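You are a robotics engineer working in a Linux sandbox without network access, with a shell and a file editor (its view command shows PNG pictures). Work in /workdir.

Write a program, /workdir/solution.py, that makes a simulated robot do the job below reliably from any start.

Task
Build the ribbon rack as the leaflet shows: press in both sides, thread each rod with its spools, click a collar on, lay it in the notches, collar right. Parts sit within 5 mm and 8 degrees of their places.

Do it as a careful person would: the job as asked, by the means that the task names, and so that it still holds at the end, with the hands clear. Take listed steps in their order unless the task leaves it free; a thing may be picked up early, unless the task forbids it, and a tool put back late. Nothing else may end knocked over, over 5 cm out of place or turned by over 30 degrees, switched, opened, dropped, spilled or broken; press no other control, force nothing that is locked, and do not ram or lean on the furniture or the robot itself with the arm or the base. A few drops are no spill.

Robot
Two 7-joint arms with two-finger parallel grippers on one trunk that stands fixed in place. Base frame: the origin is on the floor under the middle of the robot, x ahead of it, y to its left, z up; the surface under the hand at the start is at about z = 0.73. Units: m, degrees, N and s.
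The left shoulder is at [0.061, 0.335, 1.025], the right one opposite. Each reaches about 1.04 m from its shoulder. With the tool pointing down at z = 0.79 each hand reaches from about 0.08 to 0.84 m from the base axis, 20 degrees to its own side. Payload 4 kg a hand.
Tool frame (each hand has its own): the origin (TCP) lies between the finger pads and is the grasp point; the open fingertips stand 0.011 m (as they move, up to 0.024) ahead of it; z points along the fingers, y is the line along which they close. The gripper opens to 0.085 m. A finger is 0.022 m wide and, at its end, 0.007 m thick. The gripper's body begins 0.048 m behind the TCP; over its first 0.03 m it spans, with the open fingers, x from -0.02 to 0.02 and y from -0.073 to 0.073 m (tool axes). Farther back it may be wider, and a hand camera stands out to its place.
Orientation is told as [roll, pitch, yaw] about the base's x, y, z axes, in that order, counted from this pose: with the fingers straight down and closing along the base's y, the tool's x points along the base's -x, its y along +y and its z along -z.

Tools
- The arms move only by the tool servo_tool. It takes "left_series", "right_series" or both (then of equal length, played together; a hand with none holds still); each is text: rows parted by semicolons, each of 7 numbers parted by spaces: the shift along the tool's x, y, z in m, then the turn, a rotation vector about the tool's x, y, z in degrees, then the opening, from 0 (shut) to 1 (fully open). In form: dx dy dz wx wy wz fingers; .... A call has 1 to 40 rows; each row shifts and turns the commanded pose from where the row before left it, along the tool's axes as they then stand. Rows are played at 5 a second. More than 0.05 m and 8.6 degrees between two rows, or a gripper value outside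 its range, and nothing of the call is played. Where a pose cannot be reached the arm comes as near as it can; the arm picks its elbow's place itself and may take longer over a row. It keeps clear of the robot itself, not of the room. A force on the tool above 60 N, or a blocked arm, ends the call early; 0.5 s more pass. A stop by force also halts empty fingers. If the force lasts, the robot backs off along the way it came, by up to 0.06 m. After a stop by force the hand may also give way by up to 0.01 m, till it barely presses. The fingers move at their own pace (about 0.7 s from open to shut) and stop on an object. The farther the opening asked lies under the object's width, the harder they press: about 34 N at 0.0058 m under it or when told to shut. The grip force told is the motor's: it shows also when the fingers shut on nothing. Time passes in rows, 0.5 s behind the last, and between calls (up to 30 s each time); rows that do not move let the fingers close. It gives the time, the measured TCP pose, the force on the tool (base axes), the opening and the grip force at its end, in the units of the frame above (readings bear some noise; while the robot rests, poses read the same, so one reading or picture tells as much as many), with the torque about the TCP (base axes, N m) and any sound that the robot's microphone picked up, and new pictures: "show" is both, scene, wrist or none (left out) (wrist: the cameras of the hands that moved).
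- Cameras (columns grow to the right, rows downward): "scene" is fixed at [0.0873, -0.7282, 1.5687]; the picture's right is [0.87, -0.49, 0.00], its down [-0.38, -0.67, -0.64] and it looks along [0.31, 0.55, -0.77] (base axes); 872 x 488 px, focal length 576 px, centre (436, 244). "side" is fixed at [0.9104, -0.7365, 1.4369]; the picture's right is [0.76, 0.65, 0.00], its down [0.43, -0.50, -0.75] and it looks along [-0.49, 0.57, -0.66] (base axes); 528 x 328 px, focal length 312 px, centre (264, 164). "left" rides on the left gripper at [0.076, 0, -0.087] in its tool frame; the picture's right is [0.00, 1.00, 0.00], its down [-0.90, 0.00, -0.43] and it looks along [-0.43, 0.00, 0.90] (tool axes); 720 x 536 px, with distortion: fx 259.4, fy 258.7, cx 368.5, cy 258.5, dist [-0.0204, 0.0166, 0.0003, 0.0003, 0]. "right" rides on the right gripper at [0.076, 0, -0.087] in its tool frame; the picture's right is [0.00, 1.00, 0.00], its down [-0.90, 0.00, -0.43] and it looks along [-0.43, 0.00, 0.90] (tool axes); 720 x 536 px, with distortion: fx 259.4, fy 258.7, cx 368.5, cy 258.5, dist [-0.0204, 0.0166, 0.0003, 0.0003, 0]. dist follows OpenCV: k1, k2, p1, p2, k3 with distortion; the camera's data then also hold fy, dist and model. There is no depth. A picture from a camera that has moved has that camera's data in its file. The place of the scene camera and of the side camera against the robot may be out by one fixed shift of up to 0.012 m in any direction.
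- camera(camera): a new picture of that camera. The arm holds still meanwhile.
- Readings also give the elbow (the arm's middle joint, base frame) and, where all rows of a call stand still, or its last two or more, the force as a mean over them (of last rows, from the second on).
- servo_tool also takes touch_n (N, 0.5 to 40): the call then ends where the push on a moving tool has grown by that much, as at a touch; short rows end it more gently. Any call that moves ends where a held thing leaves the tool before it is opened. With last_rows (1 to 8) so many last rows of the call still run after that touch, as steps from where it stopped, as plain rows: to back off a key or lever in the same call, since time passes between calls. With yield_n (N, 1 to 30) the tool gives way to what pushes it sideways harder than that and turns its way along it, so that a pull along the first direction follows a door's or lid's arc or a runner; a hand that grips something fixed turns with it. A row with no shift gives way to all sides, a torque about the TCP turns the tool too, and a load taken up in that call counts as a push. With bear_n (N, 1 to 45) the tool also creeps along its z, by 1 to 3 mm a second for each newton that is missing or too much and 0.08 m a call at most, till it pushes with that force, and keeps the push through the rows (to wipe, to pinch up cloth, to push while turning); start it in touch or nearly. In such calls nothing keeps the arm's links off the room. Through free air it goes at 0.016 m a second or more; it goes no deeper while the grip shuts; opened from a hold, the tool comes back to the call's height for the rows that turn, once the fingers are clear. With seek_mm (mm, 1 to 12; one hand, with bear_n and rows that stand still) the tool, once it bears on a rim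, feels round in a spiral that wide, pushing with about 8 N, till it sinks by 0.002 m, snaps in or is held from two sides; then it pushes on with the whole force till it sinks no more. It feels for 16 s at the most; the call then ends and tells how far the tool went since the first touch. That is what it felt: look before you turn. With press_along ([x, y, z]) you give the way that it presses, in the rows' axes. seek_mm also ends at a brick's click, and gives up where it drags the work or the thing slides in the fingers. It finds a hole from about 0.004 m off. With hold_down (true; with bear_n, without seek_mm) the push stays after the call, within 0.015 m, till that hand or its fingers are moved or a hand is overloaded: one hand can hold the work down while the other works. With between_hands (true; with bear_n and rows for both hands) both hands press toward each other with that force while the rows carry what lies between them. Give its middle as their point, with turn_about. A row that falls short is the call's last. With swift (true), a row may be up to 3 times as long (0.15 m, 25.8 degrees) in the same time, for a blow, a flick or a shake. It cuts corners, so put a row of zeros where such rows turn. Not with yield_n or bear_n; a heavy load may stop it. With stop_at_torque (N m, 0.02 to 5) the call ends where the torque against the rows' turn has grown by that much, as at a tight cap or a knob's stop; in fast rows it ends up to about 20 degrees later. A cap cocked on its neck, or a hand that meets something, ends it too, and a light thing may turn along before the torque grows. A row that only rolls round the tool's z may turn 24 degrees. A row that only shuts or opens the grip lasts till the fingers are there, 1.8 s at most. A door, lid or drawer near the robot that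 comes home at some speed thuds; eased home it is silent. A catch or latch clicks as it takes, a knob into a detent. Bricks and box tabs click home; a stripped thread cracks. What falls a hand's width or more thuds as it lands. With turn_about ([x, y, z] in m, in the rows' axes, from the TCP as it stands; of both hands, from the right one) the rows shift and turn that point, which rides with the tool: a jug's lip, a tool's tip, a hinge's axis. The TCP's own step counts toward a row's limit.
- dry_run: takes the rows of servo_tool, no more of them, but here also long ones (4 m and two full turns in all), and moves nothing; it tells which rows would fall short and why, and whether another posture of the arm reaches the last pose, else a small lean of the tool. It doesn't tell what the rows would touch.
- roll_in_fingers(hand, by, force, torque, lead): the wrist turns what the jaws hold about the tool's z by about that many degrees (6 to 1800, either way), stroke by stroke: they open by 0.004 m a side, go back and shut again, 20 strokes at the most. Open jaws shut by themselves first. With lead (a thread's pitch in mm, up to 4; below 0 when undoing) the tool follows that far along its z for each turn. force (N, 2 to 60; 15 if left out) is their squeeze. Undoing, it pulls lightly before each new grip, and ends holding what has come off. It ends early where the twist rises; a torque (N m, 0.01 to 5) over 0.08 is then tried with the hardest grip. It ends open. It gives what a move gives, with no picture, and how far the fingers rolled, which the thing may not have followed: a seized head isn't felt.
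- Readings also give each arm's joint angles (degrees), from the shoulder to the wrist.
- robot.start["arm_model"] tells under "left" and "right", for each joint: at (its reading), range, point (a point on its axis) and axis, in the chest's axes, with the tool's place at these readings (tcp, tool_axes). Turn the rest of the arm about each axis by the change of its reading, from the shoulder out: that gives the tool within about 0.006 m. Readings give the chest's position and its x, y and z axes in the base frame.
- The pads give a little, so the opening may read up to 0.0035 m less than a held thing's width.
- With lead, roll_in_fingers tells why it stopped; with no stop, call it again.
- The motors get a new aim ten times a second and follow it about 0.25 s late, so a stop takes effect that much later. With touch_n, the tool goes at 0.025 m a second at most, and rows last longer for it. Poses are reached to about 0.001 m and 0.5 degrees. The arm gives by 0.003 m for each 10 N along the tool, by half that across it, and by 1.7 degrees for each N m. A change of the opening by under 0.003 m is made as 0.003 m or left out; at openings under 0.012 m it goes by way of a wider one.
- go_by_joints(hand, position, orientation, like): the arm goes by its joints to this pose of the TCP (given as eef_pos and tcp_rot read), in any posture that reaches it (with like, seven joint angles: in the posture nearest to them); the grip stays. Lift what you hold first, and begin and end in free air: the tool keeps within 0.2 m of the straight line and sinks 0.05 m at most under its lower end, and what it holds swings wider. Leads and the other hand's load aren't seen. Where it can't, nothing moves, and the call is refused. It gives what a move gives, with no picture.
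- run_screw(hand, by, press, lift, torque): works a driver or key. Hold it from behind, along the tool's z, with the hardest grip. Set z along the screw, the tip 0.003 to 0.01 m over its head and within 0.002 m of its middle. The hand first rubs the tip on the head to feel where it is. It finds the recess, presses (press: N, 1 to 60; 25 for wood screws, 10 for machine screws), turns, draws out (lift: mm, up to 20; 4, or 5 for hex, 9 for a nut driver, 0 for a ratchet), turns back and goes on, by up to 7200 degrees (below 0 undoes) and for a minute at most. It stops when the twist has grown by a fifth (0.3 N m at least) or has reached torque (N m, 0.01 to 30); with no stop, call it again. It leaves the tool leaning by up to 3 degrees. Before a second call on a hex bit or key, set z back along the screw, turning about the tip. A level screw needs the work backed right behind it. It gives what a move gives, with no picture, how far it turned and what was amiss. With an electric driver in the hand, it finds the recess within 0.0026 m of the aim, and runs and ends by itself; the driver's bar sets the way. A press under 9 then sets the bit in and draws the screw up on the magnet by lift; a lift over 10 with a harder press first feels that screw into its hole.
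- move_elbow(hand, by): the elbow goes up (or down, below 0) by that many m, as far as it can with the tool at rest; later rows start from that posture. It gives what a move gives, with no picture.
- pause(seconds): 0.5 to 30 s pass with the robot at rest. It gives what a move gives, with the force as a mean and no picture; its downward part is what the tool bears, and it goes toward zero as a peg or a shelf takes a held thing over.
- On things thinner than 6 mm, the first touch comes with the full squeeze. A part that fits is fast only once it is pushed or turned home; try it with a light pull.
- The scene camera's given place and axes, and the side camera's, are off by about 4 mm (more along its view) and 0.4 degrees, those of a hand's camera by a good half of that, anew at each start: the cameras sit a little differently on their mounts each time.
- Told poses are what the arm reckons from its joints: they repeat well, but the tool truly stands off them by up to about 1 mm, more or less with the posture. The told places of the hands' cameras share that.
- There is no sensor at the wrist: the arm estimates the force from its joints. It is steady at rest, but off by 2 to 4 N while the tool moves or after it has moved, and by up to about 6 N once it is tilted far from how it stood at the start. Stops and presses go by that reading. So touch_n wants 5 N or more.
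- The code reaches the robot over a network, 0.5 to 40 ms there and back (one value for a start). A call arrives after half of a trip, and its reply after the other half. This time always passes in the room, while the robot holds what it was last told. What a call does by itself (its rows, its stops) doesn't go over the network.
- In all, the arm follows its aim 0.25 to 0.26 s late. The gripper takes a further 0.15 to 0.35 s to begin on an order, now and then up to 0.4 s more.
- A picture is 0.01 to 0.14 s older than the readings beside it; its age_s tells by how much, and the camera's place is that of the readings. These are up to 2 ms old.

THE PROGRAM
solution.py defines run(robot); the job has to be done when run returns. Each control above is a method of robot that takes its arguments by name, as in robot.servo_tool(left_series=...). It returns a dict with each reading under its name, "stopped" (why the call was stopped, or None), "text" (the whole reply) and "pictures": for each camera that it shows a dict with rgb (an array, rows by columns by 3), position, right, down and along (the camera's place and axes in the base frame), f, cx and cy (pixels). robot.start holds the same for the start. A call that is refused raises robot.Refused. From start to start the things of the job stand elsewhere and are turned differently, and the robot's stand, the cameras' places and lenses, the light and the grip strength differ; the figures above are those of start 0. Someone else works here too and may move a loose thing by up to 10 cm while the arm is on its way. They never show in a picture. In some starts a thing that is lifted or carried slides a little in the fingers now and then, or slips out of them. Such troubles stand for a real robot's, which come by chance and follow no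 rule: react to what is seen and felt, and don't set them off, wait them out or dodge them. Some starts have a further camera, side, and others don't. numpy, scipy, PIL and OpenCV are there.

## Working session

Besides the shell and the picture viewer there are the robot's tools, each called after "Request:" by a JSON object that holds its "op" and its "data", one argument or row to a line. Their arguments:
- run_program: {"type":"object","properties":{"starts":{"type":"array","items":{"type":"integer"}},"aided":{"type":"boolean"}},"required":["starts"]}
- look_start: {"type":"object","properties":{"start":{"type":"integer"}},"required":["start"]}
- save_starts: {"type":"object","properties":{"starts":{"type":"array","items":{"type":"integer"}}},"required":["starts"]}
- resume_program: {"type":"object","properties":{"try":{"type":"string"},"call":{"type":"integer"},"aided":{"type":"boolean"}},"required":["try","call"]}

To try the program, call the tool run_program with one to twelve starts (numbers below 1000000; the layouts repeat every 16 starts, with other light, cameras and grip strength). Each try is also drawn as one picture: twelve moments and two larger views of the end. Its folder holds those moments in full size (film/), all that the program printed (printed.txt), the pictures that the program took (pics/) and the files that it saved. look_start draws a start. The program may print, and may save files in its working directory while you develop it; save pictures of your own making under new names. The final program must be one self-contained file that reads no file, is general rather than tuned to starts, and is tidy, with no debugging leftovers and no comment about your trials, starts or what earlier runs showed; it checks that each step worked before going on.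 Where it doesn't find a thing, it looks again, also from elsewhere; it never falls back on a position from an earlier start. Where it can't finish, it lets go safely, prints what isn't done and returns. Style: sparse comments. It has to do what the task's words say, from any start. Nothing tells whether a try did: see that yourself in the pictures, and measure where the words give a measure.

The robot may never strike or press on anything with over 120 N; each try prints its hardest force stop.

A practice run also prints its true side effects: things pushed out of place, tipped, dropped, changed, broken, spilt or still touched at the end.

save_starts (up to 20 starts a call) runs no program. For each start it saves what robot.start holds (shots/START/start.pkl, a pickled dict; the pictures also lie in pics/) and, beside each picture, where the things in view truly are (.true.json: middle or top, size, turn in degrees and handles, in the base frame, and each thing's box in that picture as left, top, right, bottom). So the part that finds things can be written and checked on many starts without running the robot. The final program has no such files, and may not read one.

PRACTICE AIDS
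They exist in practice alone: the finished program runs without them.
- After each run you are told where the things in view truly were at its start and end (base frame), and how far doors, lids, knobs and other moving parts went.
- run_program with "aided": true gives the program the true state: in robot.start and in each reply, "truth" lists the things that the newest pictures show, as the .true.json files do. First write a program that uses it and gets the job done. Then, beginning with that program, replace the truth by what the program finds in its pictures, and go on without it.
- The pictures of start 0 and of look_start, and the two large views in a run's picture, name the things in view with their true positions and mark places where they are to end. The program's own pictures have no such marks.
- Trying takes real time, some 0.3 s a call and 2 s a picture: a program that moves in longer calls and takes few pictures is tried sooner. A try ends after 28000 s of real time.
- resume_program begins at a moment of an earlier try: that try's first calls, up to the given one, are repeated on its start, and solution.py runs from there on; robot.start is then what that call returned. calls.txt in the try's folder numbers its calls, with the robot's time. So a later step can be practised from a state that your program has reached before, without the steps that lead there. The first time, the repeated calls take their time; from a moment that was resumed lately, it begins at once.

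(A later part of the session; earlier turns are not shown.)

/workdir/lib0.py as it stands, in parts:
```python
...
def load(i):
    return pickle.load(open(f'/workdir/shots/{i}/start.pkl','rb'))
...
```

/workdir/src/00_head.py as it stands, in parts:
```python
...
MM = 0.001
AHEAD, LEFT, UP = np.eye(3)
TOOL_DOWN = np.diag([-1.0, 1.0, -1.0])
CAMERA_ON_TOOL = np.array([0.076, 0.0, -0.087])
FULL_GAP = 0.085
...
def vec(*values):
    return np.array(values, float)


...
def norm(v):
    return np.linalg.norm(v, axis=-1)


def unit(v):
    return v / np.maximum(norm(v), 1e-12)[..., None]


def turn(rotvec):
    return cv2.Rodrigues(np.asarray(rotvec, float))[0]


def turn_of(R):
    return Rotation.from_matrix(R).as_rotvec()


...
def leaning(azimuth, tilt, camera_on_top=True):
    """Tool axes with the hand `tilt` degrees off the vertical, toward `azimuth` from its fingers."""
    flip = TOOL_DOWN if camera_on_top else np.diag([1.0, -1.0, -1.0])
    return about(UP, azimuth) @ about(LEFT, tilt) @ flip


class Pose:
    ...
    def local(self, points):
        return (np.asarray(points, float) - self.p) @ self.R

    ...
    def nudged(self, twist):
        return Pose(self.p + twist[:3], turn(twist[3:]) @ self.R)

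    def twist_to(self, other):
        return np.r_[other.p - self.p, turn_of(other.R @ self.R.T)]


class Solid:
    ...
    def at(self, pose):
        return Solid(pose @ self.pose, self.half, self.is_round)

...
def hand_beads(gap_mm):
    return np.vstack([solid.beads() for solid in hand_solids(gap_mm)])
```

View /workdir/v/m.png

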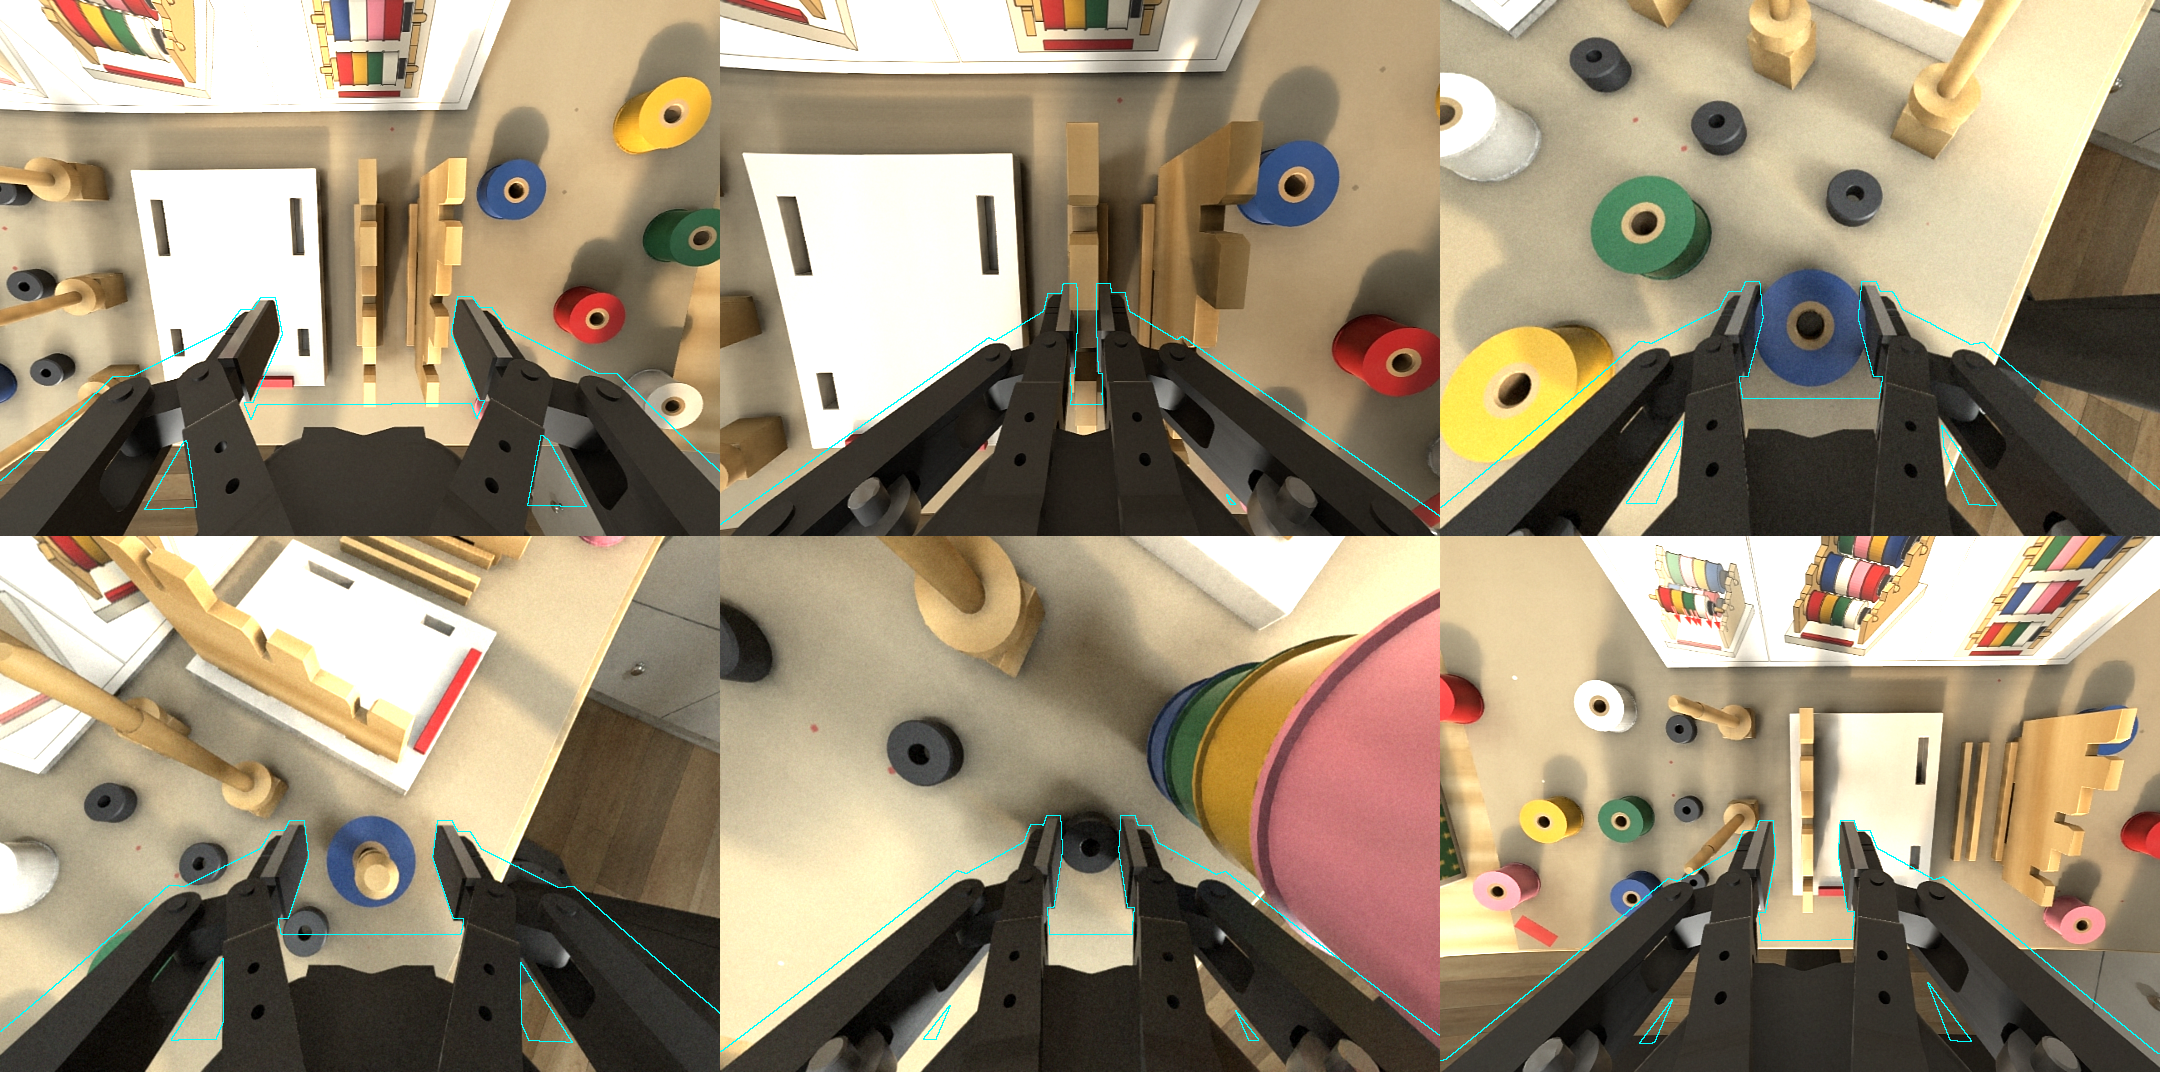

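```bash
cd /workdir && cat > src/10_arm.py <<'EOF'


# ---------------------------------------------------------------- one arm

def bend(angles):
    """Turns about z, y and z in a row, for an array of such triples."""
    return Rotation.from_euler("ZYZ", angles, degrees=True).as_matrix()


def resample(path, step, degrees):
    """Poses along the path, at most so far apart, easing in and out."""
    twists = [a.twist_to(b) for a, b in zip(path, path[1:])]
    ends = np.cumsum([0] + [max(norm(t[:3]) / step, np.degrees(norm(t[3:])) / degrees, 1e-6) for t in twists])
    pace = np.ones(int(np.ceil(ends[-1] + 0.99)) if ends[-1] > 0.5 else 1)
    pace[[0, -1]] = 0.5
    poses = []
    for s in np.cumsum(pace) / pace.sum() * ends[-1]:
        i = min(np.searchsorted(ends, s) - 1, len(twists) - 1)
        poses.append(path[i].nudged(twists[i] * (s - ends[i]) / (ends[i + 1] - ends[i])))
    return poses


class Arm:
    def __init__(self, robot, name):
        self.robot, self.name, self.reading = robot, name, robot.start
        self.opening = min(self.gap, FULL_GAP)
        self.mount = Pose(np.zeros(3))
        self.held = self.hold = None
        self.heard = ""
        model = robot.start["arm_model"][name]
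        chest = Pose(robot.start["chest position"], np.transpose(robot.start["chest axes"]))
        points, axes = chest @ model["point"], np.array(model["axis"]) @ chest.R.T
        self.shoulder = points[1]
        links = np.diff([points[1], points[3], points[5], chest @ model["tcp"]], axis=0)
        self.lengths = norm(links)
        self.signs = np.sign([axes[0] @ UP, 1, 1, 1, axes[4] @ links[1], 1, axes[6] @ links[2]])

    def read(self, what):
        return np.array(self.reading[f"{self.name}_{what}"], float)

    @property
    def pose(self):
        axes = Rotation.from_euler("xyz", self.read("tcp_rot"), degrees=True).as_matrix()
        return Pose(self.read("eef_pos"), axes @ TOOL_DOWN)

    @property
    def gap(self):
        return float(self.read("finger_gap"))

    @property
    def force(self):
        return self.read("contact_force")

    @property
    def joints(self):
        return self.read("joint angles") * self.signs

    def postures(self, tools):
        """Joint angles that reach these poses with the elbow up."""
        R = np.array([t.R for t in tools])
        upper, fore, hand = self.lengths
        wrist = np.array([t.p for t in tools]) - hand * R[:, :, 2] - self.shoulder
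        elbow = np.arccos(np.clip((norm(wrist) ** 2 - upper ** 2 - fore ** 2) / (2 * upper * fore), -1, 1))
        lift = np.arctan2(norm(wrist[:, :2]), wrist[:, 2]) - np.arctan2(fore * np.sin(elbow), upper + fore * np.cos(elbow))
        heading, lift, elbow = np.degrees([np.arctan2(wrist[:, 1], wrist[:, 0]), lift, elbow])
        M = bend(np.c_[heading, lift + elbow, 0 * lift]).transpose(0, 2, 1) @ R
        rest = [np.arctan2(M[:, 1, 2], M[:, 0, 2]), np.arccos(np.clip(M[:, 2, 2], -1, 1)), np.arctan2(-M[:, 2, 1], M[:, 2, 0])]
        return np.c_[heading, lift, 0 * lift, elbow, np.degrees(rest).T]

    def strain(self, tools):
        """0 for poses that come easily, above 1 for those out of reach."""
        q = np.abs(self.postures(tools))
        return np.max([(45 - q[:, 3]) / 27, (q[:, 3] - 120) / 22, (q[:, 4] - 100) / 60, (q[:, 5] - 90) / 22,
                       (25 - q[:, 5]) / 30, (q[:, 6] - 125) / 40, 0 * q[:, 0]], axis=0)

    def sweep(self, start, end, count):
        """Tool axes from start to end that unwind the wrist on the way."""
        wrists = np.array([self.joints[4:], self.postures([end])[0, 4:]]) + [0, 0, 180]
        first, last = np.array([start.R, end.R]) @ bend(wrists).transpose(0, 2, 1)
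        return [turn(s * turn_of(last @ first.T)) @ first @ bend(wrists[0] + s * (wrists[1] - wrists[0]))
                for s in np.linspace(0, 1, count)]

    def rows(self, start, poses):
        rows = [[*a.local(b.p), *np.degrees(turn_of(a.R.T @ b.R)), self.opening / FULL_GAP]
                for a, b in zip([start] + poses, poses)]
        return {f"{self.name}_series": ";".join(" ".join(f"{value:.5f}" for value in row) for row in rows)}

    def note(self, reading):
        self.reading = reading
        self.heard += "".join(text for text in reading["text"].splitlines() if text.startswith("heard"))
        return reading["stopped"]

    def play(self, poses, **options):
        """Returns why the rows were stopped, if they were."""
        start = self.pose
        for i in range(0, len(poses), 40):
            stopped = self.note(self.robot.servo_tool(**self.rows(start, poses[i:i + 40]), **options))
            if stopped:
                return stopped
            start = poses[i:i + 40][-1]

    def reaches(self, path):
        poses = resample([self.pose] + path, 0.08, 20)
        reply = self.robot.dry_run(**self.rows(self.pose, poses[::-1][::1 + len(poses) // 40][::-1]))
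        return "would fall short" not in reply["text"]

    def move(self, *path, speed=0.2, **options):
        return self.play(resample([self.pose, *path], speed / 5, 6.5 if self.held else 8), **options)

    def swing_to(self, target):
        orientation = Rotation.from_matrix(target.R @ TOOL_DOWN).as_euler("xyz", degrees=True)
        like = self.postures([target])[0] * self.signs
        try:
            return self.note(self.robot.go_by_joints(hand=self.name, position=target.p.tolist(),
                                                     orientation=orientation.tolist(), like=like.tolist()))
        except self.robot.Refused as refusal:
            return str(refusal)

    def set_fingers(self, opening):
        self.opening = float(np.clip(opening, 0, FULL_GAP))
        self.play([self.pose] * 2)

    def beads(self):
        beads = hand_beads(round(self.gap / MM))
        if self.held:
            beads = np.vstack([beads] + [solid.at(self.hold).beads() for solid in self.held.shape])
        return beads
EOF
cat > dev/survey0.py <<'EOF'

import pickle
def viewpoint(target,az,tilt,d):
    R=leaning(az,tilt); eye=target-d*(R@unit(vec(-.12,0,1)))
    return Pose(eye-R@CAMERA_ON_TOOL,R)
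def travel(a,t):
    s=a.pose; H=max(s.p[2],t.p[2],.95); n=14
    mid=[Pose(np.r_[(s.p+(t.p-s.p)*k/(n-1))[:2],H],R) for k,R in enumerate(a.sweep(s,t,n))]
    ok=a.reaches(mid+[t]); t0=a.reading['time_s']
    r=a.move(*mid,t) if ok else a.swing_to(t)
    print(a.name,ok,r,'dt %.1f'%(a.reading['time_s']-t0),'strain %.2f'%a.strain([t])[0],a.postures([t])[0].round(),a.joints.round(),(a.pose.twist_to(t)*1e3).round(1),t.p.round(3))
def run(robot):
    A={h:Arm(robot,h) for h in('left','right')}
    s=[t for t in robot.start['truth'] if 'side' in t['name']][0]
    b=np.array(s['centre'])+[-.004,.125,0]; b[2]=.75
    out=[]
    def shot(h):
        p=robot.camera(camera=h)['pictures'][h]; out.append(dict(hand=h,pic=p,read={k:v for k,v in A[h].reading.items() if k not in('pictures','truth')}))
    travel(A['left'],Pose([.33,.5,1.05],leaning(180,5)))
    travel(A['right'],viewpoint(vec(.58,-.08,.75),180,12,.42)); shot('right')
    for t,az,tilt,d in (((0,.12),250,30,.36),((0,-.3),210,10,.35),((0,-.14),140,25,.35),((.03,-.05),180,30,.35)):
        travel(A['right'],viewpoint(b+[*t,0],az,tilt,d)); shot('right')
    travel(A['right'],Pose([.33,-.5,1.05],leaning(180,5)))
    for t,az,tilt,d in (((0,.3),180,10,.35),((0,.12),110,30,.36),((0,.12),175,20,.34),((0,.1),235,20,.35)):
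        travel(A['left'],viewpoint(b+[*t,0],az,tilt,d)); shot('left')
    pickle.dump(dict(shots=out,truth=robot.start['truth'],start={k:v for k,v in robot.start.items() if k not in('pictures','truth')}),open('survey.pkl','wb'))
EOF
cat src/00_head.py src/10_arm.py dev/survey0.py > solution.py; python - <<'EOF'
import sys; sys.path.insert(0,'/workdir')
from lib0 import *
import solution as S
class R: start=load(0)
for h in ('left','right'):
    a=S.Arm(R,h); print(a.signs,a.lengths,a.joints,a.postures([a.pose]).round())
    t=S.viewpoint(S.vec(.58,-.08,.75),180,12,.42); Rs=a.sweep(a.pose,t,5); print(np.abs(Rs[0]-a.pose.R).max(),np.abs(Rs[-1]-t.R).max(),a.postures([t]).round())
    print(len(S.resample([a.pose,t],.04,8)))
EOF
```

```text
[-1.  1.  1.  1.  1.  1.  1.] [0.42076886 0.31441306 0.30950016] [-14.8  36.1 -24.   69.5  14.2  77.3 142.2] [[-28.  34.   0.  70.   0.  76. 152.]]
3.3306690738754696e-16 1.2119216793881828e-16 [[-49.  34.   0.  57.   9.  82. -50.]]
24
[ 1.  1.  1.  1. -1.  1. -1.] [0.42082293 0.31442075 0.30950105] [ 30.1  27.9  52.2  89.   22.5  74.1 154.8] [[ -3.  22.   0.  88.  -0.  70. 177.]]
4.440892098500626e-16 1.6653345369377348e-16 [[35. 18.  0. 82. -7. 70. 37.]]
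24
```

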